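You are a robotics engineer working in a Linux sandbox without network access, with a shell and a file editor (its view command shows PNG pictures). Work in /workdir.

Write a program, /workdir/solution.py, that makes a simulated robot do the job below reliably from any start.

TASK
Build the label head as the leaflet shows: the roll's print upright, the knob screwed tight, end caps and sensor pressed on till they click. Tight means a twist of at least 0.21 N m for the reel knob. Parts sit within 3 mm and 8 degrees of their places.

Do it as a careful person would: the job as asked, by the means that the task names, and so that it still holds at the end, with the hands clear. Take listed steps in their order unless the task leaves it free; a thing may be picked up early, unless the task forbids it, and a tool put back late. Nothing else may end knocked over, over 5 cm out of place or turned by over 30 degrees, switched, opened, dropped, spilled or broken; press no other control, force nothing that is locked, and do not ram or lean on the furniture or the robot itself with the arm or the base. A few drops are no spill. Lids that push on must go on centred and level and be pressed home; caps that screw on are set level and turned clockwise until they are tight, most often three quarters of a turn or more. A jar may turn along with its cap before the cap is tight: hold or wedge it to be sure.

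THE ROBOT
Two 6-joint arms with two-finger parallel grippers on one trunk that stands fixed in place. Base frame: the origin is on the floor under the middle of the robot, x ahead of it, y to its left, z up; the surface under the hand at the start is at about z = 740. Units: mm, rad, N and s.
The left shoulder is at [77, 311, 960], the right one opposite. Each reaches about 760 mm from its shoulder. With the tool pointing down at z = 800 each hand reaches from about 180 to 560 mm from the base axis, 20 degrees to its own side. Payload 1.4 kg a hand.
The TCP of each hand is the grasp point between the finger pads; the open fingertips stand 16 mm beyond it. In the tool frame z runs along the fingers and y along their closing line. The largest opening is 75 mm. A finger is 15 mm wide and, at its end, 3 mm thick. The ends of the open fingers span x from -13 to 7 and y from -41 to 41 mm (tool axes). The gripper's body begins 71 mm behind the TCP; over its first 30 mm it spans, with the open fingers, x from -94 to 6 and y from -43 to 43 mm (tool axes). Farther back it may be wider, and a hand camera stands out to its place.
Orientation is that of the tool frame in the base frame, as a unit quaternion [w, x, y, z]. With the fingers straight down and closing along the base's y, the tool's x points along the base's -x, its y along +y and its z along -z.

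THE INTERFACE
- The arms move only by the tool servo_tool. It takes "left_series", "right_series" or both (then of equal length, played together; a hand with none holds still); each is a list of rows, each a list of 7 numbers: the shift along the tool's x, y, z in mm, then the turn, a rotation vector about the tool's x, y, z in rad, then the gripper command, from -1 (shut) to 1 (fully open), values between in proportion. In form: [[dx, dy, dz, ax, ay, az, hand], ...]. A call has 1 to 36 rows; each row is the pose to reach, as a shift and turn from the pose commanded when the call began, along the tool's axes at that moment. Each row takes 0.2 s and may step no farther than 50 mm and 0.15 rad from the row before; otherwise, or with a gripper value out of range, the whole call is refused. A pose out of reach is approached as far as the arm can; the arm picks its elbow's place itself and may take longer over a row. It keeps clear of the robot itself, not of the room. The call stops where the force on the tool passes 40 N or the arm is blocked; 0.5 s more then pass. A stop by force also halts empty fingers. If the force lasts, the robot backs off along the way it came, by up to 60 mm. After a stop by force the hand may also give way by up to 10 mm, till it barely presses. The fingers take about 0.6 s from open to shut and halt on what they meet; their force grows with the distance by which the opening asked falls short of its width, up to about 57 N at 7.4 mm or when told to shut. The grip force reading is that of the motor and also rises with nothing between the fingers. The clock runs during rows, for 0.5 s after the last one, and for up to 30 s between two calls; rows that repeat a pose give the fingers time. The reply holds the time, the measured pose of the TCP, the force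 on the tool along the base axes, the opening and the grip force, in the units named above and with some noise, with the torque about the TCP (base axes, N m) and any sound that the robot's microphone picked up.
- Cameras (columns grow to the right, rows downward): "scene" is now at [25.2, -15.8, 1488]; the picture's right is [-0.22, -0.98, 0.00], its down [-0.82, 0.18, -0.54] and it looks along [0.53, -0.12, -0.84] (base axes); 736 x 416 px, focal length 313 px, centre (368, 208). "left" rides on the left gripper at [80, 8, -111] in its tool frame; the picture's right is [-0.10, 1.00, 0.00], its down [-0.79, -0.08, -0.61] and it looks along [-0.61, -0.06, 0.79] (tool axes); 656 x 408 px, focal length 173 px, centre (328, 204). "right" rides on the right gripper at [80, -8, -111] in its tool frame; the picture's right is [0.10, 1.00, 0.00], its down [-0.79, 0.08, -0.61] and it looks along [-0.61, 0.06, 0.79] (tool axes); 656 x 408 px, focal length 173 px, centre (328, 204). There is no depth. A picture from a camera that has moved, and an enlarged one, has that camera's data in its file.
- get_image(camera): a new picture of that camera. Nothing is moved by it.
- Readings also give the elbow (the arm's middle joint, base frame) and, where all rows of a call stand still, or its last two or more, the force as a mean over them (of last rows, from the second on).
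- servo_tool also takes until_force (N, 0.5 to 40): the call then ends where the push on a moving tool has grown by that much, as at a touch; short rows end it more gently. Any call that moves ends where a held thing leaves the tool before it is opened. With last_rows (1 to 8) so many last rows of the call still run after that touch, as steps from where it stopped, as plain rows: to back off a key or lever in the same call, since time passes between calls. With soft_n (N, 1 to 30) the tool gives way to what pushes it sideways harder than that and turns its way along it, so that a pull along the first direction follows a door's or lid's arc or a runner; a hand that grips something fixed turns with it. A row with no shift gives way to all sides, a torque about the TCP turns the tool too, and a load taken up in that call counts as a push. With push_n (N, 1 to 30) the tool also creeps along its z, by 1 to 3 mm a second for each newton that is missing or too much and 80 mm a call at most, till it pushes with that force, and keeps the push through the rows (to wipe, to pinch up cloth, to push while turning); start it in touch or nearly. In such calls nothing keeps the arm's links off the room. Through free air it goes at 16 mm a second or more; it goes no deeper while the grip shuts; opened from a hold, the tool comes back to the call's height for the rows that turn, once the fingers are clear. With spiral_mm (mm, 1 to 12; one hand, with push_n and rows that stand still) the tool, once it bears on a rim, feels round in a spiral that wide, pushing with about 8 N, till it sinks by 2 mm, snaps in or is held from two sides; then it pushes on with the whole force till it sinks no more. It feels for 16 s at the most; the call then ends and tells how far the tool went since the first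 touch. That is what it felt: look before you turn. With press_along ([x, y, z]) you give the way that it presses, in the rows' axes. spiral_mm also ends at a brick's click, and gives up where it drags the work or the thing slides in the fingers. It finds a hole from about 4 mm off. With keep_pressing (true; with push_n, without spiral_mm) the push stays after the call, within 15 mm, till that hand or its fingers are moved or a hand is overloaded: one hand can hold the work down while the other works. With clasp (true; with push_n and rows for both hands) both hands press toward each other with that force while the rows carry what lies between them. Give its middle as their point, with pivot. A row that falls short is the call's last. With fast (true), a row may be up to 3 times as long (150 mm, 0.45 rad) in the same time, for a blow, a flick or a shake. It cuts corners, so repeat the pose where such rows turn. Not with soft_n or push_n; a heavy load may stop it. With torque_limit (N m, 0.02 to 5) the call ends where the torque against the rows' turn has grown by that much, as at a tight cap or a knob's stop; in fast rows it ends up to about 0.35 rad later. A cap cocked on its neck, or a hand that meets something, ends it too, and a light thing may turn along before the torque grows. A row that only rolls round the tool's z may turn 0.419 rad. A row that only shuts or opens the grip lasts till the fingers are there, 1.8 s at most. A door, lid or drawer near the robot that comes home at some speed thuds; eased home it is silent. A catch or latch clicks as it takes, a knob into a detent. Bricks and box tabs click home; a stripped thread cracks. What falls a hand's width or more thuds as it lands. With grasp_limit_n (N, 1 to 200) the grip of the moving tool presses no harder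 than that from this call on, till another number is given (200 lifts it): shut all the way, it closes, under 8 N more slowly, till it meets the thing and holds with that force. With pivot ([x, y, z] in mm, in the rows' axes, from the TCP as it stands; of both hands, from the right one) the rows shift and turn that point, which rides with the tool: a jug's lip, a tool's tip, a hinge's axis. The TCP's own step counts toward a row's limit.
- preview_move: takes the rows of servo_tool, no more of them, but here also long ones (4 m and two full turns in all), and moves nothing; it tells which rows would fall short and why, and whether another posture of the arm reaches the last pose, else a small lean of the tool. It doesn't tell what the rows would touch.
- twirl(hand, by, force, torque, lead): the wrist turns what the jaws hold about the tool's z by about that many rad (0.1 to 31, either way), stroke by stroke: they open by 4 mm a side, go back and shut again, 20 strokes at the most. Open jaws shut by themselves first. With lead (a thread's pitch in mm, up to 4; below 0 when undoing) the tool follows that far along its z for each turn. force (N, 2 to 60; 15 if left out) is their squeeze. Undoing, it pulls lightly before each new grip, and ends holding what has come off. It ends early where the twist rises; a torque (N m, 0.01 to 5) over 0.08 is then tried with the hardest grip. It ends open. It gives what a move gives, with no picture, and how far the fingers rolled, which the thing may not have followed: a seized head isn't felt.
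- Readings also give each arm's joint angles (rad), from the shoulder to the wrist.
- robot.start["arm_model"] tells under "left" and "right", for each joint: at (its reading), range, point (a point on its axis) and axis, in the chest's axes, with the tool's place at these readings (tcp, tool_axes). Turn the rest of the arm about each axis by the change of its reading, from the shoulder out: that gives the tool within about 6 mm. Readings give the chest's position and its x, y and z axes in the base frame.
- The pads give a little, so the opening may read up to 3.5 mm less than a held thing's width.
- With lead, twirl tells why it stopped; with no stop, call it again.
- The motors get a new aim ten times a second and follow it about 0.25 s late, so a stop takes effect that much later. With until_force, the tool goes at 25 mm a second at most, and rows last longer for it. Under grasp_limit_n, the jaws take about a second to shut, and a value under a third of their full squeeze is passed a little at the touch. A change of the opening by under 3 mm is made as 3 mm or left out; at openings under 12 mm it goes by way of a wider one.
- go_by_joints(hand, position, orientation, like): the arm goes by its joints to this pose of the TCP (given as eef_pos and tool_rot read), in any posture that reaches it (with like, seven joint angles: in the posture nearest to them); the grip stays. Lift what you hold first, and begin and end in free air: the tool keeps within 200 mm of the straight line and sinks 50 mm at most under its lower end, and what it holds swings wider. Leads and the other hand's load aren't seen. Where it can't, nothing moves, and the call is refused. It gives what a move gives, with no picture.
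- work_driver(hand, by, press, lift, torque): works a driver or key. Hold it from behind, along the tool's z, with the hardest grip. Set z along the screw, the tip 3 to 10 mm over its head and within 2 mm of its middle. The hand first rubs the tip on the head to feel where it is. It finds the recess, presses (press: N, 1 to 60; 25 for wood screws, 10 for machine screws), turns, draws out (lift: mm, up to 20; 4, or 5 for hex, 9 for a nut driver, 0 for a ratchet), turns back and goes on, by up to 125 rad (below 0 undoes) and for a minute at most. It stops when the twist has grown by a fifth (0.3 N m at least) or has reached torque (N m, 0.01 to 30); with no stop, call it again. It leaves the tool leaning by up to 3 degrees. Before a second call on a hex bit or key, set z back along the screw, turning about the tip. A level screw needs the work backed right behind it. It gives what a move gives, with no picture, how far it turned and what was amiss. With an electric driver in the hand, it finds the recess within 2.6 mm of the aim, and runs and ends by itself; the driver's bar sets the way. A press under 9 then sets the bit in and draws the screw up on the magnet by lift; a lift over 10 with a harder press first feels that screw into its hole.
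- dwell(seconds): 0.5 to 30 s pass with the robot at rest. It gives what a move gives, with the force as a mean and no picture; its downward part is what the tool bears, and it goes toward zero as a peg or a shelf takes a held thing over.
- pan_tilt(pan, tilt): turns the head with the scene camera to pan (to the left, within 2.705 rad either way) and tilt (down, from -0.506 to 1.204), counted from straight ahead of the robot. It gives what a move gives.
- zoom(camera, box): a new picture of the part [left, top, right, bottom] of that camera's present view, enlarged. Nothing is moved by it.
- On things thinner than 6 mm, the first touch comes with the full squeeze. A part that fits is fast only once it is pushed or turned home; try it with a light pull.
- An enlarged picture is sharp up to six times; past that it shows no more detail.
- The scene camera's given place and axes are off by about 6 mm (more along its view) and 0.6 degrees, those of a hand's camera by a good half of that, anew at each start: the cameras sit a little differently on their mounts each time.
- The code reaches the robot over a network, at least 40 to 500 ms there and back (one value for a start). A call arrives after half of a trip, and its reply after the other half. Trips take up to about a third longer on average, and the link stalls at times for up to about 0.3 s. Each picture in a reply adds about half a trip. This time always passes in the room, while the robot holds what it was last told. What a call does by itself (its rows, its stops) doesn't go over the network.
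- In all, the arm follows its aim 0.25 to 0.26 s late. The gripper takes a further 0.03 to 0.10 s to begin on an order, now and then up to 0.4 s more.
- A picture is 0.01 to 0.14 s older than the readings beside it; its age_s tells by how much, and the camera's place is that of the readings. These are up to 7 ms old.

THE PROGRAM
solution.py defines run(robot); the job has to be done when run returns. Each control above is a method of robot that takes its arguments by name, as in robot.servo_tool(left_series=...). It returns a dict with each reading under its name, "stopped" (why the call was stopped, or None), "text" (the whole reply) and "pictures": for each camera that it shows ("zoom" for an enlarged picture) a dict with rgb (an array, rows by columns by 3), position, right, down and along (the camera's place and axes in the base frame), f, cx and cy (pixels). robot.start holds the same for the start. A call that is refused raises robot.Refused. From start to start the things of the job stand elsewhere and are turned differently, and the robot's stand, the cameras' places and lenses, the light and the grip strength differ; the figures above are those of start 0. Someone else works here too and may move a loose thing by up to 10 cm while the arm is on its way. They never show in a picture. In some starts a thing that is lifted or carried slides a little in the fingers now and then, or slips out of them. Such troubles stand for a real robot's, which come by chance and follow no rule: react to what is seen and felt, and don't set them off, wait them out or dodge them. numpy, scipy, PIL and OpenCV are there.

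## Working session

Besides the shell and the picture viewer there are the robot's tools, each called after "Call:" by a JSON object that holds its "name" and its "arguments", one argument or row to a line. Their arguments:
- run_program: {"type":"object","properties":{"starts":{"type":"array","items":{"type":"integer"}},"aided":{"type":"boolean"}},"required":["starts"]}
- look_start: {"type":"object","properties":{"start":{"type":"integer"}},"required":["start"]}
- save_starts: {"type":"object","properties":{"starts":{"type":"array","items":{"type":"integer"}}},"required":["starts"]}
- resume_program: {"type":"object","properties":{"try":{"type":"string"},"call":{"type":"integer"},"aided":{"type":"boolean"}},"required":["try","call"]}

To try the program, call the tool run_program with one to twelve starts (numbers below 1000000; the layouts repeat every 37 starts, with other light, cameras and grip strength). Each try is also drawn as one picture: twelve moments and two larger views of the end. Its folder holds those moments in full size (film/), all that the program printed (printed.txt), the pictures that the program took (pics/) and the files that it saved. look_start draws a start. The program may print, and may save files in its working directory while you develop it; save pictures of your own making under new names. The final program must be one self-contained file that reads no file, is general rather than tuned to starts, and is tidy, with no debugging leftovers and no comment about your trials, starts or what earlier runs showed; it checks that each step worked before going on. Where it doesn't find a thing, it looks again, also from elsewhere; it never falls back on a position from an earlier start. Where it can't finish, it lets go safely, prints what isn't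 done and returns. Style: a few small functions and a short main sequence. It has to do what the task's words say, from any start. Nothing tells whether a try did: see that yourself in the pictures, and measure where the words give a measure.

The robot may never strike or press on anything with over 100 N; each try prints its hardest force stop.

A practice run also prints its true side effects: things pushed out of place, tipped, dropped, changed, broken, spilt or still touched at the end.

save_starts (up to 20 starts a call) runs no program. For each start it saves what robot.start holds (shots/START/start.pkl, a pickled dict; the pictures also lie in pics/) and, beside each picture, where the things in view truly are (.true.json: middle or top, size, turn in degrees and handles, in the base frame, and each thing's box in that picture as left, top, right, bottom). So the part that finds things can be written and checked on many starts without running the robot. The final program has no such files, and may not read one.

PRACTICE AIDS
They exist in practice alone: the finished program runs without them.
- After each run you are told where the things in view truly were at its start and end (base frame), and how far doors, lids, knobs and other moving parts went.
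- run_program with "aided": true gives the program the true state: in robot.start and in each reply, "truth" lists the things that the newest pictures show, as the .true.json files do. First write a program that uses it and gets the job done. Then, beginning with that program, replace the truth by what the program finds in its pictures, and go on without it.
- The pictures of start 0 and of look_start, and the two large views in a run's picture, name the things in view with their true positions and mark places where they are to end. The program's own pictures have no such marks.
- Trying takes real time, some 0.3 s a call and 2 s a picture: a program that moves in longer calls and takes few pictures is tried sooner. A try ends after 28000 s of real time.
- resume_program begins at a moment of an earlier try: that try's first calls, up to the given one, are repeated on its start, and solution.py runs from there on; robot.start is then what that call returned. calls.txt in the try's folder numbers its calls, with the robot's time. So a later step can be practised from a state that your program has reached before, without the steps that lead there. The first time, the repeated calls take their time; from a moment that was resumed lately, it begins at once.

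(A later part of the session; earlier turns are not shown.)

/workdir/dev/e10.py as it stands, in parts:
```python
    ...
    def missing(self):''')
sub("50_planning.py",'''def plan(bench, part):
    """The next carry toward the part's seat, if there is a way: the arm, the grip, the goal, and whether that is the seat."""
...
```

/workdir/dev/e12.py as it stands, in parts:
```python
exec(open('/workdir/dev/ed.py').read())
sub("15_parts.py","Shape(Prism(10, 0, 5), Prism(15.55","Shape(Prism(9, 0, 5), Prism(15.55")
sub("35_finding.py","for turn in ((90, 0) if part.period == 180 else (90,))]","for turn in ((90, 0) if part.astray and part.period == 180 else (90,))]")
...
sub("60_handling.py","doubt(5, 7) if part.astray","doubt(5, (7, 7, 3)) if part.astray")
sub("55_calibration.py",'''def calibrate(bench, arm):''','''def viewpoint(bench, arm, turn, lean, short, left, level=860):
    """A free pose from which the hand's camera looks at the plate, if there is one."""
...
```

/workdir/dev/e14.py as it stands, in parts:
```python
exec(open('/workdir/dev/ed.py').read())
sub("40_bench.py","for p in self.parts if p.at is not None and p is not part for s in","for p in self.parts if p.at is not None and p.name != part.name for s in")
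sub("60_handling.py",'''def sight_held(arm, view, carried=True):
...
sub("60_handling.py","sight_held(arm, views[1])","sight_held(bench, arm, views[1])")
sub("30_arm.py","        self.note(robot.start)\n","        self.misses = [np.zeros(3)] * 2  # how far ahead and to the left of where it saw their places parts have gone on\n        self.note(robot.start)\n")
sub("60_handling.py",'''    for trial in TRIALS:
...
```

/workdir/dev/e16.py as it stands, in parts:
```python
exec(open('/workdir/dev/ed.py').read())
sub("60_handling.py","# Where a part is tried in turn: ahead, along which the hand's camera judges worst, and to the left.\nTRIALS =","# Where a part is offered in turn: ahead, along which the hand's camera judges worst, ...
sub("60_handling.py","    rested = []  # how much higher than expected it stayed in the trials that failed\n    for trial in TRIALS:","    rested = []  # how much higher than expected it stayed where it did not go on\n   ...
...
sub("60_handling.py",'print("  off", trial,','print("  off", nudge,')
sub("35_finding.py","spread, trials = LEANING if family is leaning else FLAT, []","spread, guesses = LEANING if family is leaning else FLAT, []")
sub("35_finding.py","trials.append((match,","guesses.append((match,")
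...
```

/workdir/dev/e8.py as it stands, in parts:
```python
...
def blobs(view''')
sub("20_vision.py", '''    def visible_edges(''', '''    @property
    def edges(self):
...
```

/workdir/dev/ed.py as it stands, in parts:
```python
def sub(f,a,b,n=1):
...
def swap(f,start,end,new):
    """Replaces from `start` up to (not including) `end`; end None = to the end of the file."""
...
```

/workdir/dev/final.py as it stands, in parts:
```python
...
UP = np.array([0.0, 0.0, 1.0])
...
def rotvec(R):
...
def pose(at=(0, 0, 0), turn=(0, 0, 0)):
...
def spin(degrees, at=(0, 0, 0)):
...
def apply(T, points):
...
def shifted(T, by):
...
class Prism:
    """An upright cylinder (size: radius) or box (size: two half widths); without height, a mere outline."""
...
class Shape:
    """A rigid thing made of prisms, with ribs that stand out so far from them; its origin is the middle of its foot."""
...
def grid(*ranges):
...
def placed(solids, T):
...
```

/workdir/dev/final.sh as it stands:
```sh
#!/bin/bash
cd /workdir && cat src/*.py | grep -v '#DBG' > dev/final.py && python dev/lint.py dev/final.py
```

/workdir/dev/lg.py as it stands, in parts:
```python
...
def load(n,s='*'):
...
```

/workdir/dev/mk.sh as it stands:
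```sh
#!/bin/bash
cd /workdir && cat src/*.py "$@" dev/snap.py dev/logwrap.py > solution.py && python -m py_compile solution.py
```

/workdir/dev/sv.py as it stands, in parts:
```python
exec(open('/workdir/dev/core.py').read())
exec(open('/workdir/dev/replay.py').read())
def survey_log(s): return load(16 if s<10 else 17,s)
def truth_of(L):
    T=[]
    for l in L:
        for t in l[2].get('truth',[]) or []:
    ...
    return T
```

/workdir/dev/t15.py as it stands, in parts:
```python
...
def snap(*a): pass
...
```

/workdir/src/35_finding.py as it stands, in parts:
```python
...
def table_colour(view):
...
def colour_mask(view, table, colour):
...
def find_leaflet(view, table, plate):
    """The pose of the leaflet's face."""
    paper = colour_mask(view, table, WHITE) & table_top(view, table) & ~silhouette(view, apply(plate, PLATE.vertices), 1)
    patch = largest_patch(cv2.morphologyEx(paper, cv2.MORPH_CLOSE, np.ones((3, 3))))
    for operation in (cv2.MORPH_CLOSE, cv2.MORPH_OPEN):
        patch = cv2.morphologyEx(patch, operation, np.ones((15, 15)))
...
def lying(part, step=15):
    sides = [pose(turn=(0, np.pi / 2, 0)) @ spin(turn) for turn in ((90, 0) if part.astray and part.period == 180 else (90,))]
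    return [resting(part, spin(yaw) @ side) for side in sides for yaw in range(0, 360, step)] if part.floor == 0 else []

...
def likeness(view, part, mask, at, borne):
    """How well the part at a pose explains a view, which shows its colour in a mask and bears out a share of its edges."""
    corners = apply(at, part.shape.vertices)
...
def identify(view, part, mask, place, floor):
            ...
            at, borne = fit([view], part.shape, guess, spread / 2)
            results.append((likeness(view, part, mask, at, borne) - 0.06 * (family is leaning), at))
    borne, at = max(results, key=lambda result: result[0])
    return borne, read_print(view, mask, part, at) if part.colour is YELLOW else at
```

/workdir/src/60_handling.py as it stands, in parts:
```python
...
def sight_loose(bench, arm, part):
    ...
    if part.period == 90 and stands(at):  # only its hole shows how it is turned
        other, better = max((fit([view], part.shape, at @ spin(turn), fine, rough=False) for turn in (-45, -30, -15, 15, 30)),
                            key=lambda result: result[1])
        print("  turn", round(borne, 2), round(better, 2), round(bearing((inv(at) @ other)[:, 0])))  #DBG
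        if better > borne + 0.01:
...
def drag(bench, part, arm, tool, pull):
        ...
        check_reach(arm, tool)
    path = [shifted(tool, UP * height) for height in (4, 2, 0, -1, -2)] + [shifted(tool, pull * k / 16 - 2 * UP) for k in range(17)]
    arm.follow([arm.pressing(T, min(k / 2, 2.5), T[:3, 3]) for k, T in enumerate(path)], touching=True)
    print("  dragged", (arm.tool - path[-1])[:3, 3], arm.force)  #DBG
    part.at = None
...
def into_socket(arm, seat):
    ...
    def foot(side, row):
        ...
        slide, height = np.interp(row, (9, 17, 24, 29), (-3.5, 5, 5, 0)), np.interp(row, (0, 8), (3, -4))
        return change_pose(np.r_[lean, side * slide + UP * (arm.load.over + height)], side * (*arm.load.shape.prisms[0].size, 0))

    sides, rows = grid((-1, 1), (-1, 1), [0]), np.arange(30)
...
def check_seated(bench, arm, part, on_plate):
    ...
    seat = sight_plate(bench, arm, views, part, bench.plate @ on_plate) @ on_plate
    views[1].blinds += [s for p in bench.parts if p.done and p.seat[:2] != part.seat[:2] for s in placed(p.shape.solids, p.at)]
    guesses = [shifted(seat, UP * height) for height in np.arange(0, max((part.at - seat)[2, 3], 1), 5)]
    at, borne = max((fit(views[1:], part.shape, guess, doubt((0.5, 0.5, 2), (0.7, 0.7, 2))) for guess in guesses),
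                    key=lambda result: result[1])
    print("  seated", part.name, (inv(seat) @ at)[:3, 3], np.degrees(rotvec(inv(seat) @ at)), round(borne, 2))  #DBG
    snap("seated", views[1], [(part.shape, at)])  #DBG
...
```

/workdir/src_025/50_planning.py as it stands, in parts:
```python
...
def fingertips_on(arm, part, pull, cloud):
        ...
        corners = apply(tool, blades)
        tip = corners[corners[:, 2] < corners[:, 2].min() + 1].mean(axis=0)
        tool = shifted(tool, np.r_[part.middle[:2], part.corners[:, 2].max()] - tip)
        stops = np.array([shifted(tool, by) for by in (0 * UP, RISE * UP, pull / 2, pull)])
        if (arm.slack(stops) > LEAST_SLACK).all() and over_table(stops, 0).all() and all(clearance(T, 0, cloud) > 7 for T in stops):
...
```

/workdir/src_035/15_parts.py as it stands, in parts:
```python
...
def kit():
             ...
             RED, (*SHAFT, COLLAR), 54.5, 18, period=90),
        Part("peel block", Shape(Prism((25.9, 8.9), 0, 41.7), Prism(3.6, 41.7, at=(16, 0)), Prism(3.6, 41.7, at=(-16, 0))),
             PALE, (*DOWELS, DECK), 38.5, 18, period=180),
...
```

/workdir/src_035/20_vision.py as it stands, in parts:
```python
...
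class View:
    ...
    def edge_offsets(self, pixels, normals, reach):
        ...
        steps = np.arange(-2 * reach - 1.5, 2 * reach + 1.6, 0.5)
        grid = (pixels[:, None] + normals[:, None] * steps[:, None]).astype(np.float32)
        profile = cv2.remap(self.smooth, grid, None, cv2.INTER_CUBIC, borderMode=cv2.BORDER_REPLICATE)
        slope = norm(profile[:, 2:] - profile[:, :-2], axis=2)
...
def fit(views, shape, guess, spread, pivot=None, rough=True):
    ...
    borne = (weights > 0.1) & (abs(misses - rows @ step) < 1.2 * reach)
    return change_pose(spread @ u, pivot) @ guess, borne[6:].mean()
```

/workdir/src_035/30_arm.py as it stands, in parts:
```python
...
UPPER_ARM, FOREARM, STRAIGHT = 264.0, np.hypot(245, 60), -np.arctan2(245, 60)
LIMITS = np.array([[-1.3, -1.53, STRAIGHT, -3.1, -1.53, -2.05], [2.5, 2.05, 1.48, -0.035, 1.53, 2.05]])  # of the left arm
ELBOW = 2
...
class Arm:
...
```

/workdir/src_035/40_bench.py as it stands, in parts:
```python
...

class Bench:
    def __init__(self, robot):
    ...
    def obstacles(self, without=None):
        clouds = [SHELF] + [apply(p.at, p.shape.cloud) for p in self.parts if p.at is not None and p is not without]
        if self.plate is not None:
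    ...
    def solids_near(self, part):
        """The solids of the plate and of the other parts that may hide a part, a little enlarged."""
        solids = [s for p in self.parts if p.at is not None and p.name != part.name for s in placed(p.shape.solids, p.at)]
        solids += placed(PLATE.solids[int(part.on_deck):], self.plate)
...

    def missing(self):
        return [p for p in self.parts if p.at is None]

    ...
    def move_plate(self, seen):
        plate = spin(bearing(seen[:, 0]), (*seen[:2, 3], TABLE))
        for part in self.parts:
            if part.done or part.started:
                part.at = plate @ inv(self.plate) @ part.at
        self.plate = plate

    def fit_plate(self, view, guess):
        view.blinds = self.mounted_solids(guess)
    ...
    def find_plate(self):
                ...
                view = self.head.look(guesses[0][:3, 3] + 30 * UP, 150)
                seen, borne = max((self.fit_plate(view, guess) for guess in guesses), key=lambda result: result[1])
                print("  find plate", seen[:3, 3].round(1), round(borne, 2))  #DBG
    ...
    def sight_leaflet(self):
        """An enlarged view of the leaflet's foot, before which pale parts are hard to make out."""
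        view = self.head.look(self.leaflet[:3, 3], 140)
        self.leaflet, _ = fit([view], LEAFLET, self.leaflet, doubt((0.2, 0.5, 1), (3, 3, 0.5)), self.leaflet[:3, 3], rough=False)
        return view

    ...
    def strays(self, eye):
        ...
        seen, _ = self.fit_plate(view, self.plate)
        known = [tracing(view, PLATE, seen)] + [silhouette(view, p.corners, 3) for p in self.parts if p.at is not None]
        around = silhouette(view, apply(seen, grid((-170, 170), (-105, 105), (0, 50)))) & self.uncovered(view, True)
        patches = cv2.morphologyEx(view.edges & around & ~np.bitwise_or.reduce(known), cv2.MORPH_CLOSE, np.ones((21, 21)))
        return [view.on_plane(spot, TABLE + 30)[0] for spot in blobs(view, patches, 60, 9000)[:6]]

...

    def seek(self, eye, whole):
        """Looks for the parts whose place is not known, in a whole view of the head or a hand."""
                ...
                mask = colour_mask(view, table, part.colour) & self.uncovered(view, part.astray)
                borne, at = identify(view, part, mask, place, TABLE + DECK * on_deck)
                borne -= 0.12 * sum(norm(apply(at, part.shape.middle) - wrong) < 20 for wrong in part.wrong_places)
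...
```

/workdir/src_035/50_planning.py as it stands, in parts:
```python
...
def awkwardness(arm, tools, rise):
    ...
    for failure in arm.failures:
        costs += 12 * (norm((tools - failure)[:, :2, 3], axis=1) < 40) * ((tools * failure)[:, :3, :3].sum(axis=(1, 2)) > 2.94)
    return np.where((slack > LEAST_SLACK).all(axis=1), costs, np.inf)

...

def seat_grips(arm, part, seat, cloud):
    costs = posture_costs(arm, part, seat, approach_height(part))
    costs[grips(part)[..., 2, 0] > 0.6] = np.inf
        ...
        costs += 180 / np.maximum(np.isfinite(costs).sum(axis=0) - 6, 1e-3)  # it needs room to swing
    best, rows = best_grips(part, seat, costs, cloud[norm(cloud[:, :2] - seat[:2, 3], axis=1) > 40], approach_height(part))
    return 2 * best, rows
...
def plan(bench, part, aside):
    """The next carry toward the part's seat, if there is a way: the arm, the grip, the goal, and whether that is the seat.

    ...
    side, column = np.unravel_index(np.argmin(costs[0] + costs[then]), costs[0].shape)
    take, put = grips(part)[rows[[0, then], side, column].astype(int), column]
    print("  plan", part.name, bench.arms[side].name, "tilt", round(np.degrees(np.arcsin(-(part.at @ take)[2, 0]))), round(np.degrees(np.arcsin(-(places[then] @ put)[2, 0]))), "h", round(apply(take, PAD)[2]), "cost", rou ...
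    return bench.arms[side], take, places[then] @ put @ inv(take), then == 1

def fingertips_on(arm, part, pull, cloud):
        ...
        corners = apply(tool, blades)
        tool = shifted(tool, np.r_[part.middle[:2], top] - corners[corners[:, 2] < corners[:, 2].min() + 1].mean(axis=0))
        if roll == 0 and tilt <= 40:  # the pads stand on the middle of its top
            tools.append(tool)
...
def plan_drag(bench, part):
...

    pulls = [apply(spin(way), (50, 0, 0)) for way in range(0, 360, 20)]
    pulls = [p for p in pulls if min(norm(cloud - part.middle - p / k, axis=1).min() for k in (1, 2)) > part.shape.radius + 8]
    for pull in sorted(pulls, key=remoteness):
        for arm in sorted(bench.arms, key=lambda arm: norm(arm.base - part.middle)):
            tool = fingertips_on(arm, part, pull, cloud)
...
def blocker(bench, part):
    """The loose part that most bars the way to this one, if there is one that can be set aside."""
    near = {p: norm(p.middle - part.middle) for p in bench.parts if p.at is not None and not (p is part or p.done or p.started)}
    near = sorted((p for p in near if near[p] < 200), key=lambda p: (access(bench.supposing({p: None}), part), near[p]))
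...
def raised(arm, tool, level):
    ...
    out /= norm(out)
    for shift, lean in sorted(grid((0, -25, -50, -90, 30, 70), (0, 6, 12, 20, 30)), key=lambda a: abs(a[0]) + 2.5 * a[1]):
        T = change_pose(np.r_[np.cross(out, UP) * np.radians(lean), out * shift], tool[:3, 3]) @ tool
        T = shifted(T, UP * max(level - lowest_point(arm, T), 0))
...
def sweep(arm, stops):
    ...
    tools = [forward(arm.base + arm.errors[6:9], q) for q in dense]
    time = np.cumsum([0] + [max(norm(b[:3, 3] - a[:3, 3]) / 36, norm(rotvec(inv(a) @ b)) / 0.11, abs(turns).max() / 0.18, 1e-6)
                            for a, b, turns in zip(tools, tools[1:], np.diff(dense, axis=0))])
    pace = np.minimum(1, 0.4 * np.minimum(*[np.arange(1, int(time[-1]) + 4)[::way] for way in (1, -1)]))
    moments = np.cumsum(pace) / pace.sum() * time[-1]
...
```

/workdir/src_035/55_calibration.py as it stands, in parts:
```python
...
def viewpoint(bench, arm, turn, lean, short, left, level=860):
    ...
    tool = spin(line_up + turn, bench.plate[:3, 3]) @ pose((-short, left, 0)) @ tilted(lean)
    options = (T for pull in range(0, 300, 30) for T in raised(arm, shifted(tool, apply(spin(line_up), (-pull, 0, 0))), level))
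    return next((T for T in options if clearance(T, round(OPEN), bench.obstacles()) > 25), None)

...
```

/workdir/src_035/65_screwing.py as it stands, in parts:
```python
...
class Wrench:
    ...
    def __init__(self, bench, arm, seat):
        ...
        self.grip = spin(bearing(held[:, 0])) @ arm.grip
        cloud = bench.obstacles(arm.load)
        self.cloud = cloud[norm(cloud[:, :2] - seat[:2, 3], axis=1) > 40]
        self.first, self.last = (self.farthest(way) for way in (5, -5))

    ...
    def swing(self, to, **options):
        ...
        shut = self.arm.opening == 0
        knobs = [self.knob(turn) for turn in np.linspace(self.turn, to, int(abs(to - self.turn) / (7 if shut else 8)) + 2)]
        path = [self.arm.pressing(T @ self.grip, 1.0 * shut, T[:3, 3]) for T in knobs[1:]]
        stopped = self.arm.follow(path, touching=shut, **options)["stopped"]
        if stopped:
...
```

```bash
cd /workdir && cat > dev/e17.py <<'E'
exec(open('/workdir/dev/ed.py').read())
sub("15_parts.py",'''Shape(Prism((25.9, 8.9), 0, 41.7), Prism(3.6, 41.7, at=(16, 0)), Prism(3.6, 41.7, at=(-16, 0))),''',
 '''Shape(Prism((25.9, 8.9), 0, 41.7), *[Prism(3.6, 41.7, at=(x, 0)) for x in (16, -16)]),''')
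sub("20_vision.py",'''        grid = (pixels[:, None] + normals[:, None] * steps[:, None]).astype(np.float32)
        profile = cv2.remap(self.smooth, grid,''','''        probes = (pixels[:, None] + normals[:, None] * steps[:, None]).astype(np.float32)
        profile = cv2.remap(self.smooth, probes,''')
sub("20_vision.py",'''    return change_pose(spread @ u, pivot) @ guess, borne[6:].mean()
''','''    return change_pose(spread @ u, pivot) @ guess, borne[6:].mean()


def best_fit(results):
    return max(results, key=lambda result: result[1])
''')
sub("30_arm.py",'''LIMITS = np.array([[-1.3, -1.53, STRAIGHT, -3.1, -1.53, -2.05], [2.5, 2.05, 1.48, -0.035, 1.53, 2.05]])  # of the left arm''',
 '''LIMITS = np.array([[-1.3, -1.53, STRAIGHT, -3.1, -1.53, -2.05],  # of the left arm
                   [2.5, 2.05, 1.48, -0.035, 1.53, 2.05]])''')
sub("35_finding.py",'''    paper = colour_mask(view, table, WHITE) & table_top(view, table) & ~silhouette(view, apply(plate, PLATE.vertices), 1)
''','''    paper = colour_mask(view, table, WHITE) & table_top(view, table)
    paper &= ~silhouette(view, apply(plate, PLATE.vertices), 1)
''')
sub("35_finding.py",'''    sides = [pose(turn=(0, np.pi / 2, 0)) @ spin(turn) for turn in ((90, 0) if part.astray and part.period == 180 else (90,))]
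''','''    turns = (90, 0) if part.astray and part.period == 180 else (90,)
    sides = [pose(turn=(0, np.pi / 2, 0)) @ spin(turn) for turn in turns]
''')
sub("35_finding.py",'''"""How well the part at a pose explains a view, which shows its colour in a mask and bears out a share of its edges."""''',
 '''"""How well the part at a pose explains a view, given its colour's mask and the share of its edges borne out."""''')
sub("35_finding.py",'''            results.append((likeness(view, part, mask, at, borne) - 0.06 * (family is leaning), at))
    borne, at = max(results, key=lambda result: result[0])
    return borne, read_print(view, mask, part, at) if part.colour is YELLOW else at
''','''            results.append((at, likeness(view, part, mask, at, borne) - 0.06 * (family is leaning)))
    at, borne = best_fit(results)
    return read_print(view, mask, part, at) if part.colour is YELLOW else at, borne
''')
sub("40_bench.py","borne, at = identify(","at, borne = identify(")
swap("40_bench.py","SHELF = ","class Bench:",'''# Points on the robot's own stand and shoulders.
STAND = np.r_[grid([168], np.arange(-420, 421, 15), np.arange(805, 906, 10)),
              grid((100, 134), np.arange(-420, 421, 20), (860, 900)),
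              grid((70, 115), (-345, -320, -300, -280, -255, 255, 280, 300, 320, 345), (920, 950, 980, 1010))]


''')
sub("40_bench.py","clouds = [SHELF] + [apply(p.at, p.shape.cloud) for p in self.parts if p.at is not None and p is not without]",
 "clouds = [STAND] + [apply(p.at, p.shape.cloud) for p in self.known() if p is not without]")
sub("40_bench.py","for p in self.parts if p.at is not None and p.name != part.name for s","for p in self.known() if p.name != part.name for s")
sub("40_bench.py",'''    def missing(self):
''','''    def known(self):
        return [p for p in self.parts if p.at is not None]

    def loose(self):
        return [p for p in self.known() if not (p.done or p.started)]

    def missing(self):
''')
sub("40_bench.py","seen, borne = max((self.fit_plate(view, guess) for guess in guesses), key=lambda result: result[1])","seen, borne = best_fit(self.fit_plate(view, guess) for guess in guesses)")
sub("40_bench.py",'''        view = self.head.look(self.leaflet[:3, 3], 140)
        self.leaflet, _ = fit([view], LEAFLET, self.leaflet, doubt((0.2, 0.5, 1), (3, 3, 0.5)), self.leaflet[:3, 3], rough=False)
''','''        foot = self.leaflet[:3, 3]
        view = self.head.look(foot, 140)
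        self.leaflet, _ = fit([view], LEAFLET, self.leaflet, doubt((0.2, 0.5, 1), (3, 3, 0.5)), foot, rough=False)
''')
sub("40_bench.py","[silhouette(view, p.corners, 3) for p in self.parts if p.at is not None]","[silhouette(view, p.corners, 3) for p in self.known()]")
sub("40_bench.py",'''        patches = cv2.morphologyEx(view.edges & around & ~np.bitwise_or.reduce(known), cv2.MORPH_CLOSE, np.ones((21, 21)))
''','''        unexplained = view.edges & around & ~np.bitwise_or.reduce(known)
        patches = cv2.morphologyEx(unexplained, cv2.MORPH_CLOSE, np.ones((21, 21)))
''')
sub("40_bench.py",'''        for part in self.parts:
            if part.at is not None and not (part.done or part.started):
                patch = silhouette(whole, part.corners) & in_sight
                if (colour_mask(whole, table, part.colour) & patch).sum() < 0.06 * patch.sum() - 1:
                    part.at = None
''','''        for part in self.loose():
            patch = silhouette(whole, part.corners) & in_sight
            if (colour_mask(whole, table, part.colour) & patch).sum() < 0.06 * patch.sum() - 1:
                part.at = None
''')
swap("40_bench.py","    def seek(self, eye, whole):",None,'''    def spots(self, eye, whole, table, part):
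        """Where a whole view may show the part: pixels within the arms' reach that no known part covers."""
        radius, anywhere = part.shape.radius, part.astray and part.colour not in DULL
        mask = colour_mask(whole, table, part.colour) & self.uncovered(whole, anywhere) & table_top(whole, table)
        spots = blobs(whole, mask, 0.5 * radius ** 2, 6 * radius * max(radius, part.shape.height))
        if part.astray and part.colour in DULL:
            spots += [spot for spot in map(whole.project, self.strays(eye)) if whole.inside(spot)]
        covers = [silhouette(whole, p.corners) for p in self.known()]
        return [spot for spot in spots if not any(cover[round(spot[1]), round(spot[0])] for cover in covers)
                and min(norm(whole.on_plane(spot, TABLE + 20) - arm.base) for arm in self.arms) <= 850]

    def seek(self, eye, whole):
        """Looks for the parts whose place is not known, in a whole view of the head or a hand."""
        table, close_ups = table_colour(whole), {}
        for part in sorted(self.missing(), key=lambda p: -p.shape.radius):
            best = 0.5
            for spot in self.spots(eye, whole, table, part):
                place = whole.on_plane(spot, TABLE + 20)[0]
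                key = next((key for key in close_ups if norm(spot - key) < 5), tuple(spot))
                view = close_ups[key] = close_ups.get(key) or eye.look(place, 75)
                on_deck = part.astray and (abs(apply(inv(self.plate), place)[:2]) < (145, 80)).all()
                if part.astray:
                    view.blinds = view.blinds + placed(PLATE.solids[1:], self.plate) + self.mounted_solids(self.plate)
                mask = colour_mask(view, table, part.colour) & self.uncovered(view, part.astray)
                at, borne = identify(view, part, mask, place, TABLE + DECK * on_deck)
                borne -= 0.12 * sum(norm(apply(at, part.shape.middle) - wrong) < 20 for wrong in part.wrong_places)
                print("  seek", part.name, place.round(), round(borne, 2), at[:3, 3].round(), round(at[2, 2], 1))  #DBG
                if part.astray: snap("stray", view, [(part.shape, at)])  #DBG
                if borne > best:
                    best, part.at = borne, at
                if best > 0.78:
                    break


''')
sub("50_planning.py",'''        costs += 12 * (norm((tools - failure)[:, :2, 3], axis=1) < 40) * ((tools * failure)[:, :3, :3].sum(axis=(1, 2)) > 2.94)
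''','''        alike = (tools * failure)[:, :3, :3].sum(axis=(1, 2)) > 2.94
        costs += 12 * alike * (norm((tools - failure)[:, :2, 3], axis=1) < 40)
''')
sub("50_planning.py",'''def seat_grips(arm, part, seat, cloud):
''','''def beside(seat, cloud):
    return cloud[norm(cloud[:, :2] - seat[:2, 3], axis=1) > 40]


def seat_grips(arm, part, seat, cloud):
''')
sub("50_planning.py","best_grips(part, seat, costs, cloud[norm(cloud[:, :2] - seat[:2, 3], axis=1) > 40], approach_height(part))","best_grips(part, seat, costs, beside(seat, cloud), approach_height(part))")
sub("65_screwing.py",'''        cloud = bench.obstacles(arm.load)
        self.cloud = cloud[norm(cloud[:, :2] - seat[:2, 3], axis=1) > 40]
''','''        self.cloud = beside(seat, bench.obstacles(arm.load))
''')
sub("50_planning.py","The next carry toward the part's seat, if there is a way: the arm, the grip, the goal, and whether that is the seat.","The next carry toward the part's seat, if there is a way: arm, grip, goal, and whether that is the seat.")
sub("50_planning.py","    take, put = grips(part)[rows","    grip, last_grip = grips(part)[rows")
sub("50_planning.py","(part.at @ take)","(part.at @ grip)"); sub("50_planning.py","(places[then] @ put)[2, 0]","(places[then] @ last_grip)[2, 0]"); sub("50_planning.py","apply(take, PAD)","apply(grip, PAD)")
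sub("50_planning.py","return bench.arms[side], take, places[then] @ put @ inv(take), then == 1","return bench.arms[side], grip, places[then] @ last_grip @ inv(grip), then == 1")
sub("50_planning.py",'''        tool = shifted(tool, np.r_[part.middle[:2], top] - corners[corners[:, 2] < corners[:, 2].min() + 1].mean(axis=0))
''','''        tip = corners[corners[:, 2] < corners[:, 2].min() + 1].mean(axis=0)
        tool = shifted(tool, np.r_[part.middle[:2], top] - tip)
''')
sub("50_planning.py",'''    pulls = [apply(spin(way), (50, 0, 0)) for way in range(0, 360, 20)]
    pulls = [p for p in pulls if min(norm(cloud - part.middle - p / k, axis=1).min() for k in (1, 2)) > part.shape.radius + 8]
    for pull in sorted(pulls, key=remoteness):
''','''    def is_free(pull):
        return all(norm(cloud - part.middle - by, axis=1).min() > part.shape.radius + 8 for by in (pull, pull / 2))

    pulls = [apply(spin(way), (50, 0, 0)) for way in range(0, 360, 20)]
    for pull in sorted(filter(is_free, pulls), key=remoteness):
''')
sub("50_planning.py","for p in bench.parts if p.at is not None and not (p is part or p.done or p.started)}","for p in bench.loose() if p is not part}")
sub("50_planning.py",'''    for shift, lean in sorted(grid((0, -25, -50, -90, 30, 70), (0, 6, 12, 20, 30)), key=lambda a: abs(a[0]) + 2.5 * a[1]):
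''','''    ways = grid((0, -25, -50, -90, 30, 70), (0, 6, 12, 20, 30))
    for shift, lean in sorted(ways, key=lambda way: abs(way[0]) + 2.5 * way[1]):
''')
sub("50_planning.py",'''    time = np.cumsum([0] + [max(norm(b[:3, 3] - a[:3, 3]) / 36, norm(rotvec(inv(a) @ b)) / 0.11, abs(turns).max() / 0.18, 1e-6)
                            for a, b, turns in zip(tools, tools[1:], np.diff(dense, axis=0))])
''','''    lengths = [max(norm(b[:3, 3] - a[:3, 3]) / 36, norm(rotvec(inv(a) @ b)) / 0.11, abs(turns).max() / 0.18, 1e-6)
               for a, b, turns in zip(tools, tools[1:], np.diff(dense, axis=0))]
    time = np.cumsum([0] + lengths)
''')
sub("55_calibration.py",'''    options = (T for pull in range(0, 300, 30) for T in raised(arm, shifted(tool, apply(spin(line_up), (-pull, 0, 0))), level))
''','''    nearer = [shifted(tool, apply(spin(line_up), (-pull, 0, 0))) for pull in range(0, 300, 30)]
    options = (T for low in nearer for T in raised(arm, low, level))
''')
open('/workdir/src/55_calibration.py','a').write("\n\n")
sub("60_handling.py",'''        other, better = max((fit([view], part.shape, at @ spin(turn), fine, rough=False) for turn in (-45, -30, -15, 15, 30)),
                            key=lambda result: result[1])
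''','''        turned = [at @ spin(turn) for turn in (-45, -30, -15, 15, 30)]
        other, better = best_fit(fit([view], part.shape, guess, fine, rough=False) for guess in turned)
''')
sub("60_handling.py",'''    path = [shifted(tool, UP * height) for height in (4, 2, 0, -1, -2)] + [shifted(tool, pull * k / 16 - 2 * UP) for k in range(17)]
''','''    path = [shifted(tool, UP * height) for height in (4, 2, 0, -1, -2)]
    path += [shifted(path[-1], pull * k / 16) for k in range(17)]
''')
sub("60_handling.py",'''        return change_pose(np.r_[lean, side * slide + UP * (arm.load.over + height)], side * (*arm.load.shape.prisms[0].size, 0))
''','''        corner = side * (*arm.load.shape.prisms[0].size, 0)
        return change_pose(np.r_[lean, side * slide + UP * (arm.load.over + height)], corner)
''')
sub("60_handling.py",'''    views[1].blinds += [s for p in bench.parts if p.done and p.seat[:2] != part.seat[:2] for s in placed(p.shape.solids, p.at)]
''','''    neighbours = [p for p in bench.parts if p.done and p.seat[:2] != part.seat[:2]]
    views[1].blinds += [solid for p in neighbours for solid in placed(p.shape.solids, p.at)]
''')
sub("60_handling.py",'''    at, borne = max((fit(views[1:], part.shape, guess, doubt((0.5, 0.5, 2), (0.7, 0.7, 2))) for guess in guesses),
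                    key=lambda result: result[1])
''','''    at, borne = best_fit(fit(views[1:], part.shape, guess, doubt((0.5, 0.5, 2), (0.7, 0.7, 2))) for guess in guesses)
''')
sub("65_screwing.py",'''        knobs = [self.knob(turn) for turn in np.linspace(self.turn, to, int(abs(to - self.turn) / (7 if shut else 8)) + 2)]
        path = [self.arm.pressing(T @ self.grip, 1.0 * shut, T[:3, 3]) for T in knobs[1:]]
''','''        turns = np.linspace(self.turn, to, int(abs(to - self.turn) / (7 if shut else 8)) + 2)
        path = [self.arm.pressing(T @ self.grip, 1.0 * shut, T[:3, 3]) for T in map(self.knob, turns[1:])]
''')
E
cp -r src src_036 && python dev/e17.py && dev/final.sh | grep -v "shadows.*'k'"; grep -n SHELF src/*.py dev/plansim.py
(python dev/rp.py 36 26 | grep -v "snap" > /tmp/a.txt & python dev/rp.py 36 21 | grep -v snap > /tmp/b.txt; wait); tail -1 /tmp/a.txt /tmp/b.txt; diff <(grep -v snap runs/036_start26/printed.txt | cut -c1-100) <(cut -c1-100 /tmp/a.txt) | head -20;  diff <(grep -v snap runs/036_start21/printed.txt | cut -c1-100) <(cut -c1-100 /tmp/b.txt) | head -20
```

```text
1687 lines; longer than 120: []
undefined set()
long fit 28
716 def read_print(view, mask, part, at):
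755     return read_print(view, mask, part, at) if part.colour is YELLOW else at, borne
1664             print(f"Another try ({thing.name}): {trouble}.")
1683         print(f"Stopped: {trouble}. Not fitted: {', '.join(p.name for p in bench.parts if not p.done)}.")
dev/plansim.py:12:                if m[0]>220 and min(norm(m-(77,311*k,960)) for k in (1,-1))<750 and norm((b.obstacles(p)[len(SHELF):]-m)[:,:2],axis=1).min()>p.shape.radius+22 and apply(inv(b.leaflet),m)[0]<0: p.at=at; break
398a399
>   turn 0.9 0.88 -45
401a403
>   turn 0.91 0.89 30
492,493c494
< cpu 72.446772319
< ....................................................................................................
---
> FINISHED
485a486
>   turn 0.91 0.88 30
487a489
>   turn 0.8 0.75 -15
574,575c576
< cpu 71.526255147
< ....................................................................................................
---
> FINISHEDtail: option used in invalid context -- 1
```

```bash
cd /workdir && sed -i 's/SHELF/STAND/' dev/plansim.py && dev/mk.sh && rm -rf src_039 && cp -r src src_039
```

```text
(no output)
```

Call:
{"name": "run_program", "arguments": {
  "starts": [77,79,80,82,83,84,87,88,90,94,99,86]
}}

```text
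start 77: the program ran to its end; ended at 1001 s after 609 calls; force stops 0; side effects: none; picture: runs/039_start77/film.png
truly, at the start (base frame, mm): label head plate middle [466.0, -117.0, 786.0], turned 174.0 degrees; reel hub middle [401.0, 65.0, 762.0], turned 55.0 degrees; narrow label roll middle [410.0, 350.0, 760.0], turned -35.0 degrees; reel disc middle [490.0, 234.0, 747.0], turned 139.0 degrees; guide roller middle [314.0, 28.0, 761.0], turned 2.0 degrees; guide roller middle [335.0, 171.0, 761.0], turned 19.0 degrees; drive roller middle [524.0, -461.0, 761.0], turned 53.0 degrees; card core middle [344.0, -286.0, 761.0], turned -110.0 degrees; peel block middle [280.0, -155.0, 761.0], turned -100.0 degrees; reel knob middle [556.0, 90.0, 748.0], turned 11.0 degrees; end cap middle [645.0, -137.0, 747.0], turned 78.0 degrees; end cap middle [584.0, -252.0, 747.0], turned 49.0 degrees; gap sensor middle [579.0, -378.0, 749.0], turned -150.0 degrees
truly, at the end (base frame, mm): label head plate middle [466.0, -117.0, 786.0], turned 174.0 degrees; reel hub middle [553.0, -146.0, 781.0], turned -25.0 degrees; narrow label roll middle [553.0, -146.0, 782.0], turned -71.0 degrees; reel disc middle [553.0, -146.0, 811.0], turned 119.0 degrees; guide roller middle [474.0, -158.0, 780.0], turned 76.0 degrees; guide roller middle [500.0, -75.0, 780.0], turned -117.0 degrees; drive roller middle [418.0, -137.0, 780.0], turned 82.0 degrees; card core middle [356.0, -141.0, 780.0], turned 129.0 degrees; peel block middle [371.0, -62.0, 777.0], turned 173.0 degrees; reel knob middle [553.0, -147.0, 827.0], turned -103.0 degrees; end cap middle [501.0, -76.0, 808.0], turned 22.0 degrees; end cap middle [473.0, -158.0, 808.0], turned 87.0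 degrees; gap sensor middle [441.0, -69.0, 780.0], turned 173.0 degrees
........................................................................................................................................................................................................................................................................................................................................................................................................................................................................................................................................................................................................................................................................................................................................................................................................................................................................................................................................................................................................................................................................................................................................................................................................................................................................................................................................................................................................................................................................................................................................................................................................................................................................................................................................................................................................................................................................................................................................................................................................................................................................................................................................................................................................................................................................................................................................................................................................................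...........................................................................................................................................................................

start 79: the program ran to its end; ended at 1104 s after 634 calls; force stops 0; side effects: none; picture: runs/039_start79/film.png
truly, at the start (base frame, mm): label head plate middle [417.0, -19.0, 786.0], turned -89.0 degrees; reel hub middle [483.0, 379.0, 762.0], turned -174.0 degrees; narrow label roll middle [261.0, -8.0, 760.0], turned 75.0 degrees; reel disc middle [270.0, 162.0, 747.0], turned 81.0 degrees; guide roller middle [432.0, 214.0, 761.0], turned 12.0 degrees; guide roller middle [265.0, 84.0, 761.0], turned -113.0 degrees; drive roller middle [532.0, -304.0, 761.0], turned 162.0 degrees; card core middle [347.0, -205.0, 761.0], turned 166.0 degrees; peel block middle [540.0, -14.0, 761.0], turned -14.0 degrees; reel knob middle [297.0, 287.0, 748.0], turned -120.0 degrees; end cap middle [309.0, -125.0, 747.0], turned -59.0 degrees; end cap middle [368.0, -432.0, 747.0], turned 39.0 degrees; gap sensor middle [466.0, -262.0, 749.0], turned -2.0 degrees
truly, at the end (base frame, mm): label head plate middle [417.0, -19.0, 786.0], turned -89.0 degrees; reel hub middle [436.0, 72.0, 781.0], turned 88.0 degrees; narrow label roll middle [436.0, 73.0, 782.0], turned 44.0 degrees; reel disc middle [436.0, 71.0, 811.0], turned -49.0 degrees; guide roller middle [372.0, 11.0, 780.0], turned -65.0 degrees; guide roller middle [458.0, -6.0, 780.0], turned 155.0 degrees; drive roller middle [443.0, -64.0, 780.0], turned -179.0 degrees; card core middle [455.0, -124.0, 780.0], turned 130.0 degrees; peel block middle [374.0, -119.0, 777.0], turned -90.0 degrees; reel knob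 middle [436.0, 72.0, 827.0], turned 130.0 degrees; end cap middle [372.0, 11.0, 808.0], turned -4.0 degrees; end cap middle [457.0, -6.0, 808.0], turned 103.0 degrees; gap sensor middle [373.0, -49.0, 780.0], turned 91.0 degrees
..........................................................................................................................................................................................................................................................................................................................................................................................................................................................................................................................................................................................................................................................................................................................................................................................................................................................................................................................................................................................................................................................................................................................................................................................................................................................................................................................................................................................................................................................................................................................................................................................................................................................................................................................................................................................................................................................................................................................................................................................................................................................................................................................................................................................................................................................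.........................................................................................................................................................................................................................................................................................................................................

start 80: the program ran to its end; ended at 1177 s after 552 calls; force stops 0; side effects: none; picture: runs/039_start80/film.png
truly, at the start (base frame, mm): label head plate middle [514.0, 68.0, 786.0], turned -88.0 degrees; reel hub middle [488.0, 382.0, 762.0], turned -32.0 degrees; narrow label roll middle [425.0, 494.0, 760.0], turned -151.0 degrees; reel disc middle [380.0, 86.0, 747.0], turned 90.0 degrees; guide roller middle [394.0, 348.0, 761.0], turned -97.0 degrees; guide roller middle [394.0, 272.0, 761.0], turned -114.0 degrees; drive roller middle [626.0, -316.0, 761.0], turned 42.0 degrees; card core middle [604.0, -116.0, 761.0], turned 137.0 degrees; peel block middle [455.0, -121.0, 761.0], turned -53.0 degrees; reel knob middle [578.0, 315.0, 748.0], turned -115.0 degrees; end cap middle [542.0, -229.0, 747.0], turned 30.0 degrees; end cap middle [590.0, -246.0, 747.0], turned 141.0 degrees; gap sensor middle [719.0, -221.0, 749.0], turned -22.0 degrees
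truly, at the end (base frame, mm): label head plate middle [515.0, 69.0, 786.0], turned -88.0 degrees; reel hub middle [532.0, 159.0, 781.0], turned -158.0 degrees; narrow label roll middle [532.0, 158.0, 782.0], turned -9.0 degrees; reel disc middle [532.0, 159.0, 811.0], turned 76.0 degrees; guide roller middle [554.0, 82.0, 780.0], turned 111.0 degrees; guide roller middle [469.0, 97.0, 780.0], turned -113.0 degrees; drive roller middle [541.0, 25.0, 780.0], turned 3.0 degrees; card core middle [554.0, -36.0, 780.0], turned 118.0 degrees; peel block middle [473.0, -32.0, 777.0], turned 92.0 degrees; reel knob middle [532.0, 159.0, 827.0], turned 127.0 degrees; end cap middle [469.0, 97.0, 808.0], turned 61.0 degrees; end cap middle [554.0, 82.0, 808.0], turned 159.0 degrees; gap sensor middle [471.0, 37.0, 780.0], turned -89.0 degrees
.............................................................................................................................................................................................................................................................................................................................................................................................................................................................................................................................................................................................................................................................................................................................................................................................................................................................................................................................................................................................................................................................................................................................................................................................................................................................................................................................................................................................................................................................................................................................................................................................................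......................................................................................................................................................................................................................................................................................................................................................................................................................................................................................................................................................................................................................................................................................................................................................................................................................................................................................................................................................................................

start 82: the program ran to its end; ended at 1635 s after 775 calls; force stops 1, the hardest at 40 N; side effects: none; picture: runs/039_start82/film.png
truly, at the start (base frame, mm): label head plate middle [372.0, -82.0, 786.0], turned 88.0 degrees; reel hub middle [292.0, 156.0, 762.0], turned 35.0 degrees; narrow label roll middle [473.0, 252.0, 760.0], turned -178.0 degrees; reel disc middle [532.0, -12.0, 747.0], turned 96.0 degrees; guide roller middle [260.0, -168.0, 761.0], turned -60.0 degrees; guide roller middle [475.0, 153.0, 761.0], turned -4.0 degrees; drive roller middle [552.0, -397.0, 761.0], turned -74.0 degrees; card core middle [459.0, -401.0, 761.0], turned 10.0 degrees; peel block middle [219.0, -407.0, 761.0], turned 134.0 degrees; reel knob middle [498.0, 91.0, 748.0], turned 117.0 degrees; end cap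 middle [537.0, -182.0, 747.0], turned 179.0 degrees; end cap middle [221.0, -335.0, 747.0], turned 154.0 degrees; gap sensor middle [276.0, -301.0, 749.0], turned -14.0 degrees; label head leaflet middle [716.0, -47.0, 873.0], turned -88.0 degrees
truly, at the end (base frame, mm): label head plate middle [382.0, -31.0, 786.0], turned 87.0 degrees; reel hub middle [358.0, -120.0, 781.0], turned 165.0 degrees; narrow label roll middle [358.0, -120.0, 782.0], turned 50.0 degrees; reel disc middle [358.0, -120.0, 811.0], turned 130.0 degrees; guide roller middle [342.0, -41.0, 780.0], turned -56.0 degrees; guide roller middle [426.0, -63.0, 780.0], turned 155.0 degrees; drive roller middle [552.0, -397.0, 761.0], turned -74.0 degrees; card core middle [459.0, -401.0, 761.0], turned 10.0 degrees; peel block middle [219.0, -407.0, 761.0], turned 134.0 degrees; reel knob middle [358.0, -120.0, 827.0], turned -39.0 degrees; end cap middle [426.0, -63.0, 809.0], turned 147.0 degrees; end cap middle [342.0, -41.0, 808.0], turned 3.0 degrees; gap sensor middle [276.0, -301.0, 749.0], turned -14.0 degrees
......................................................................................................................................................................................................................................................................................................................................................................................................................................................................................................................................................................................................................................................................................................................................................................................................................................................................................................................................................................................................................................................................................................................................................................................................................................................................................................................................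.............................................................................................................................................................................................................................................................................................................................................................................................................................................................................................................................................................................................................................................................................................................................................................................................................................................................................................................................................................................................................................................................................................................................................................................................................................................................

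start 83: the program ran to its end; ended at 821 s after 498 calls; force stops 0; side effects: none; picture: runs/039_start83/film.png
truly, at the start (base frame, mm): label head plate middle [430.0, 0.0, 786.0], turned -90.0 degrees; reel hub middle [239.0, 229.0, 762.0], turned -61.0 degrees; narrow label roll middle [514.0, 344.0, 760.0], turned 61.0 degrees; reel disc middle [586.0, 94.0, 747.0], turned -7.0 degrees; guide roller middle [297.0, 102.0, 761.0], turned 111.0 degrees; guide roller middle [484.0, 256.0, 761.0], turned 53.0 degrees; drive roller middle [341.0, -391.0, 761.0], turned 163.0 degrees; card core middle [314.0, -270.0, 761.0], turned 27.0 degrees; peel block middle [283.0, -325.0, 761.0], turned -20.0 degrees; reel knob middle [336.0, 301.0, 748.0], turned 94.0 degrees; end cap middle [629.0, -19.0, 747.0], turned 104.0 degrees; end cap middle [374.0, -476.0, 747.0], turned 83.0 degrees; gap sensor middle [410.0, -213.0, 749.0], turned -29.0 degrees
truly, at the end (base frame, mm): label head plate middle [430.0, 0.0, 786.0], turned -90.0 degrees; reel hub middle [450.0, 90.0, 781.0], turned 60.0 degrees; narrow label roll middle [450.0, 90.0, 782.0], turned 33.0 degrees; reel disc middle [451.0, 90.0, 811.0], turned -77.0 degrees; guide roller middle [470.0, 12.0, 780.0], turned 70.0 degrees; guide roller middle [385.0, 31.0, 780.0], turned -54.0 degrees; drive roller middle [455.0, -45.0, 780.0], turned -90.0 degrees; card core middle [466.0, -106.0, 780.0], turned -41.0 degrees; peel block middle [385.0, -99.0, 777.0], turned 90.0 degrees; reel knob middle [451.0, 90.0, 827.0], turned 13.0 degrees; end cap middle [385.0, 30.0, 808.0], turned 39.0 degrees; end cap middle [470.0, 12.0, 808.0], turned 30.0 degrees; gap sensor middle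 [385.0, -30.0, 780.0], turned -91.0 degrees
...................................................................................................................................................................................................................................................................................................................................................................................................................................................................................................................................................................................................................................................................................................................................................................................................................................................................................................................................................................................................................................................................................................................................................................................................................................................................................................................................................................................................................................................................................................................................................................................................................................................................................................................................................................................................................................................................................................................................................................................................................................................................................................................................................................................................................................................................................................................................................................................................................................................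................................................................................................................................................

start 84: the program ran to its end; ended at 1103 s after 654 calls; force stops 0; side effects: none; picture: runs/039_start84/film.png
truly, at the start (base frame, mm): label head plate middle [579.0, -122.0, 786.0], turned 1.0 degrees; reel hub middle [543.0, 151.0, 762.0], turned -61.0 degrees; narrow label roll middle [451.0, 309.0, 760.0], turned 47.0 degrees; reel disc middle [374.0, 70.0, 747.0], turned -60.0 degrees; guide roller middle [447.0, 380.0, 761.0], turned 125.0 degrees; guide roller middle [662.0, 65.0, 761.0], turned -168.0 degrees; drive roller middle [381.0, -303.0, 761.0], turned 55.0 degrees; card core middle [403.0, -234.0, 761.0], turned -13.0 degrees; peel block middle [470.0, -387.0, 761.0], turned -156.0 degrees; reel knob middle [639.0, 195.0, 748.0], turned 150.0 degrees; end cap middle [471.0, -2.0, 747.0], turned 91.0 degrees; end cap middle [796.0, -286.0, 747.0], turned -154.0 degrees; gap sensor middle [526.0, -262.0, 749.0], turned -34.0 degrees
truly, at the end (base frame, mm): label head plate middle [495.0, -131.0, 786.0], turned 1.0 degrees; reel hub middle [405.0, -111.0, 781.0], turned -160.0 degrees; narrow label roll middle [405.0, -111.0, 782.0], turned 63.0 degrees; reel disc middle [405.0, -112.0, 811.0], turned 175.0 degrees; guide roller middle [483.0, -91.0, 780.0], turned 3.0 degrees; guide roller middle [466.0, -176.0, 780.0], turned 56.0 degrees; drive roller middle [540.0, -105.0, 780.0], turned 1.0 degrees; card core middle [601.0, -93.0, 780.0], turned -104.0 degrees; peel block middle [596.0, -175.0, 777.0], turned 180.0 degrees; reel knob middle [405.0, -112.0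, 827.0], turned 106.0 degrees; end cap middle [483.0, -91.0, 808.0], turned 39.0 degrees; end cap middle [466.0, -176.0, 808.0], turned -131.0 degrees; gap sensor middle [526.0, -175.0, 780.0], turned -180.0 degrees
.......................................................................................................................................................................................................................................................................................................................................................................................................................................................................................................................................................................................................................................................................................................................................................................................................................................................................................................................................................................................................................................................................................................................................................................................................................................................................................................................................................................................................................................................................................................................................................................................................................................................................................................................................................................................................................................................................................................................................................................................................................................................................................................................................................................................................................................................................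............................................................................................................................................................................................................................................................................................................................

start 87: the program ran to its end; ended at 1145 s after 580 calls; force stops 0; side effects: none; picture: runs/039_start87/film.png
truly, at the start (base frame, mm): label head plate middle [484.0, -117.0, 786.0], turned -90.0 degrees; reel hub middle [447.0, 146.0, 762.0], turned 102.0 degrees; narrow label roll middle [638.0, 84.0, 760.0], turned -38.0 degrees; reel disc middle [336.0, -31.0, 747.0], turned 43.0 degrees; guide roller middle [434.0, 49.0, 761.0], turned 93.0 degrees; guide roller middle [560.0, 85.0, 761.0], turned 102.0 degrees; drive roller middle [333.0, -134.0, 761.0], turned -68.0 degrees; card core middle [466.0, -384.0, 761.0], turned -13.0 degrees; peel block middle [678.0, -131.0, 761.0], turned -78.0 degrees; reel knob middle [639.0, 178.0, 748.0], turned 63.0 degrees; end cap middle [683.0, -60.0, 747.0], turned 106.0 degrees; end cap middle [540.0, -293.0, 747.0], turned -95.0 degrees; gap sensor middle [479.0, -453.0, 749.0], turned 10.0 degrees
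truly, at the end (base frame, mm): label head plate middle [484.0, -118.0, 786.0], turned -90.0 degrees; reel hub middle [505.0, -28.0, 781.0], turned -13.0 degrees; narrow label roll middle [505.0, -29.0, 782.0], turned -84.0 degrees; reel disc middle [505.0, -28.0, 811.0], turned -12.0 degrees; guide roller middle [440.0, -88.0, 780.0], turned -54.0 degrees; guide roller middle [524.0, -105.0, 780.0], turned 134.0 degrees; drive roller middle [509.0, -163.0, 780.0], turned -90.0 degrees; card core middle [520.0, -223.0, 780.0], turned -126.0 degrees; peel block middle [439.0, -218.0, 777.0], turned -91.0 degrees; reel knob middle [505.0, -28.0, 827.0], turned -8.0 degrees; end cap middle [439.0, -87.0, 808.0], turned 126.0 degrees; end cap middle [524.0, -106.0, 808.0], turned -93.0 degrees; gap sensor middle [439.0, -147.0, 780.0], turned -91.0 degrees
...........................................................................................................................................................................................................................................................................................................................................................................................................................................................................................................................................................................................................................................................................................................................................................................................................................................................................................................................................................................................................................................................................................................................................................................................................................................................................................................................................................................................................................................................................................................................................................................................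........................................................................................................................................................................................................................................................................................................................................................................................................................................................................................................................................................................................................................................................................................................................................................................................................................................................................................................................................................................................................

start 88: the program ran to its end; ended at 1006 s after 619 calls; force stops 0; side effects: none; picture: runs/039_start88/film.png
truly, at the start (base frame, mm): label head plate middle [472.0, -101.0, 786.0], turned -12.0 degrees; reel hub middle [411.0, 352.0, 762.0], turned -51.0 degrees; narrow label roll middle [624.0, 254.0, 760.0], turned -32.0 degrees; reel disc middle [475.0, 91.0, 747.0], turned 123.0 degrees; guide roller middle [344.0, 222.0, 761.0], turned -10.0 degrees; guide roller middle [578.0, 29.0, 761.0], turned -109.0 degrees; drive roller middle [665.0, -143.0, 761.0], turned -9.0 degrees; card core middle [424.0, -418.0, 761.0], turned -116.0 degrees; peel block middle [680.0, -62.0, 761.0], turned -105.0 degrees; reel knob middle [677.0, 119.0, 748.0], turned -179.0 degrees; end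 cap middle [329.0, -244.0, 747.0], turned -17.0 degrees; end cap middle [548.0, -404.0, 747.0], turned -137.0 degrees; gap sensor middle [415.0, -345.0, 749.0], turned 28.0 degrees
truly, at the end (base frame, mm): label head plate middle [403.0, -71.0, 786.0], turned -18.0 degrees; reel hub middle [324.0, -24.0, 781.0], turned -97.0 degrees; narrow label roll middle [324.0, -24.0, 782.0], turned -163.0 degrees; reel disc middle [324.0, -24.0, 811.0], turned -151.0 degrees; guide roller middle [361.0, -104.0, 780.0], turned -81.0 degrees; guide roller middle [403.0, -29.0, 780.0], turned -95.0 degrees; drive roller middle [453.0, -61.0, 780.0], turned 74.0 degrees; card core middle [515.0, -68.0, 780.0], turned 144.0 degrees; peel block middle [484.0, -144.0, 777.0], turned -18.0 degrees; reel knob middle [323.0, -24.0, 827.0], turned 37.0 degrees; end cap middle [403.0, -29.0, 808.0], turned -41.0 degrees; end cap middle [361.0, -105.0, 808.0], turned -54.0 degrees; gap sensor middle [418.0, -123.0, 780.0], turned -18.0 degrees
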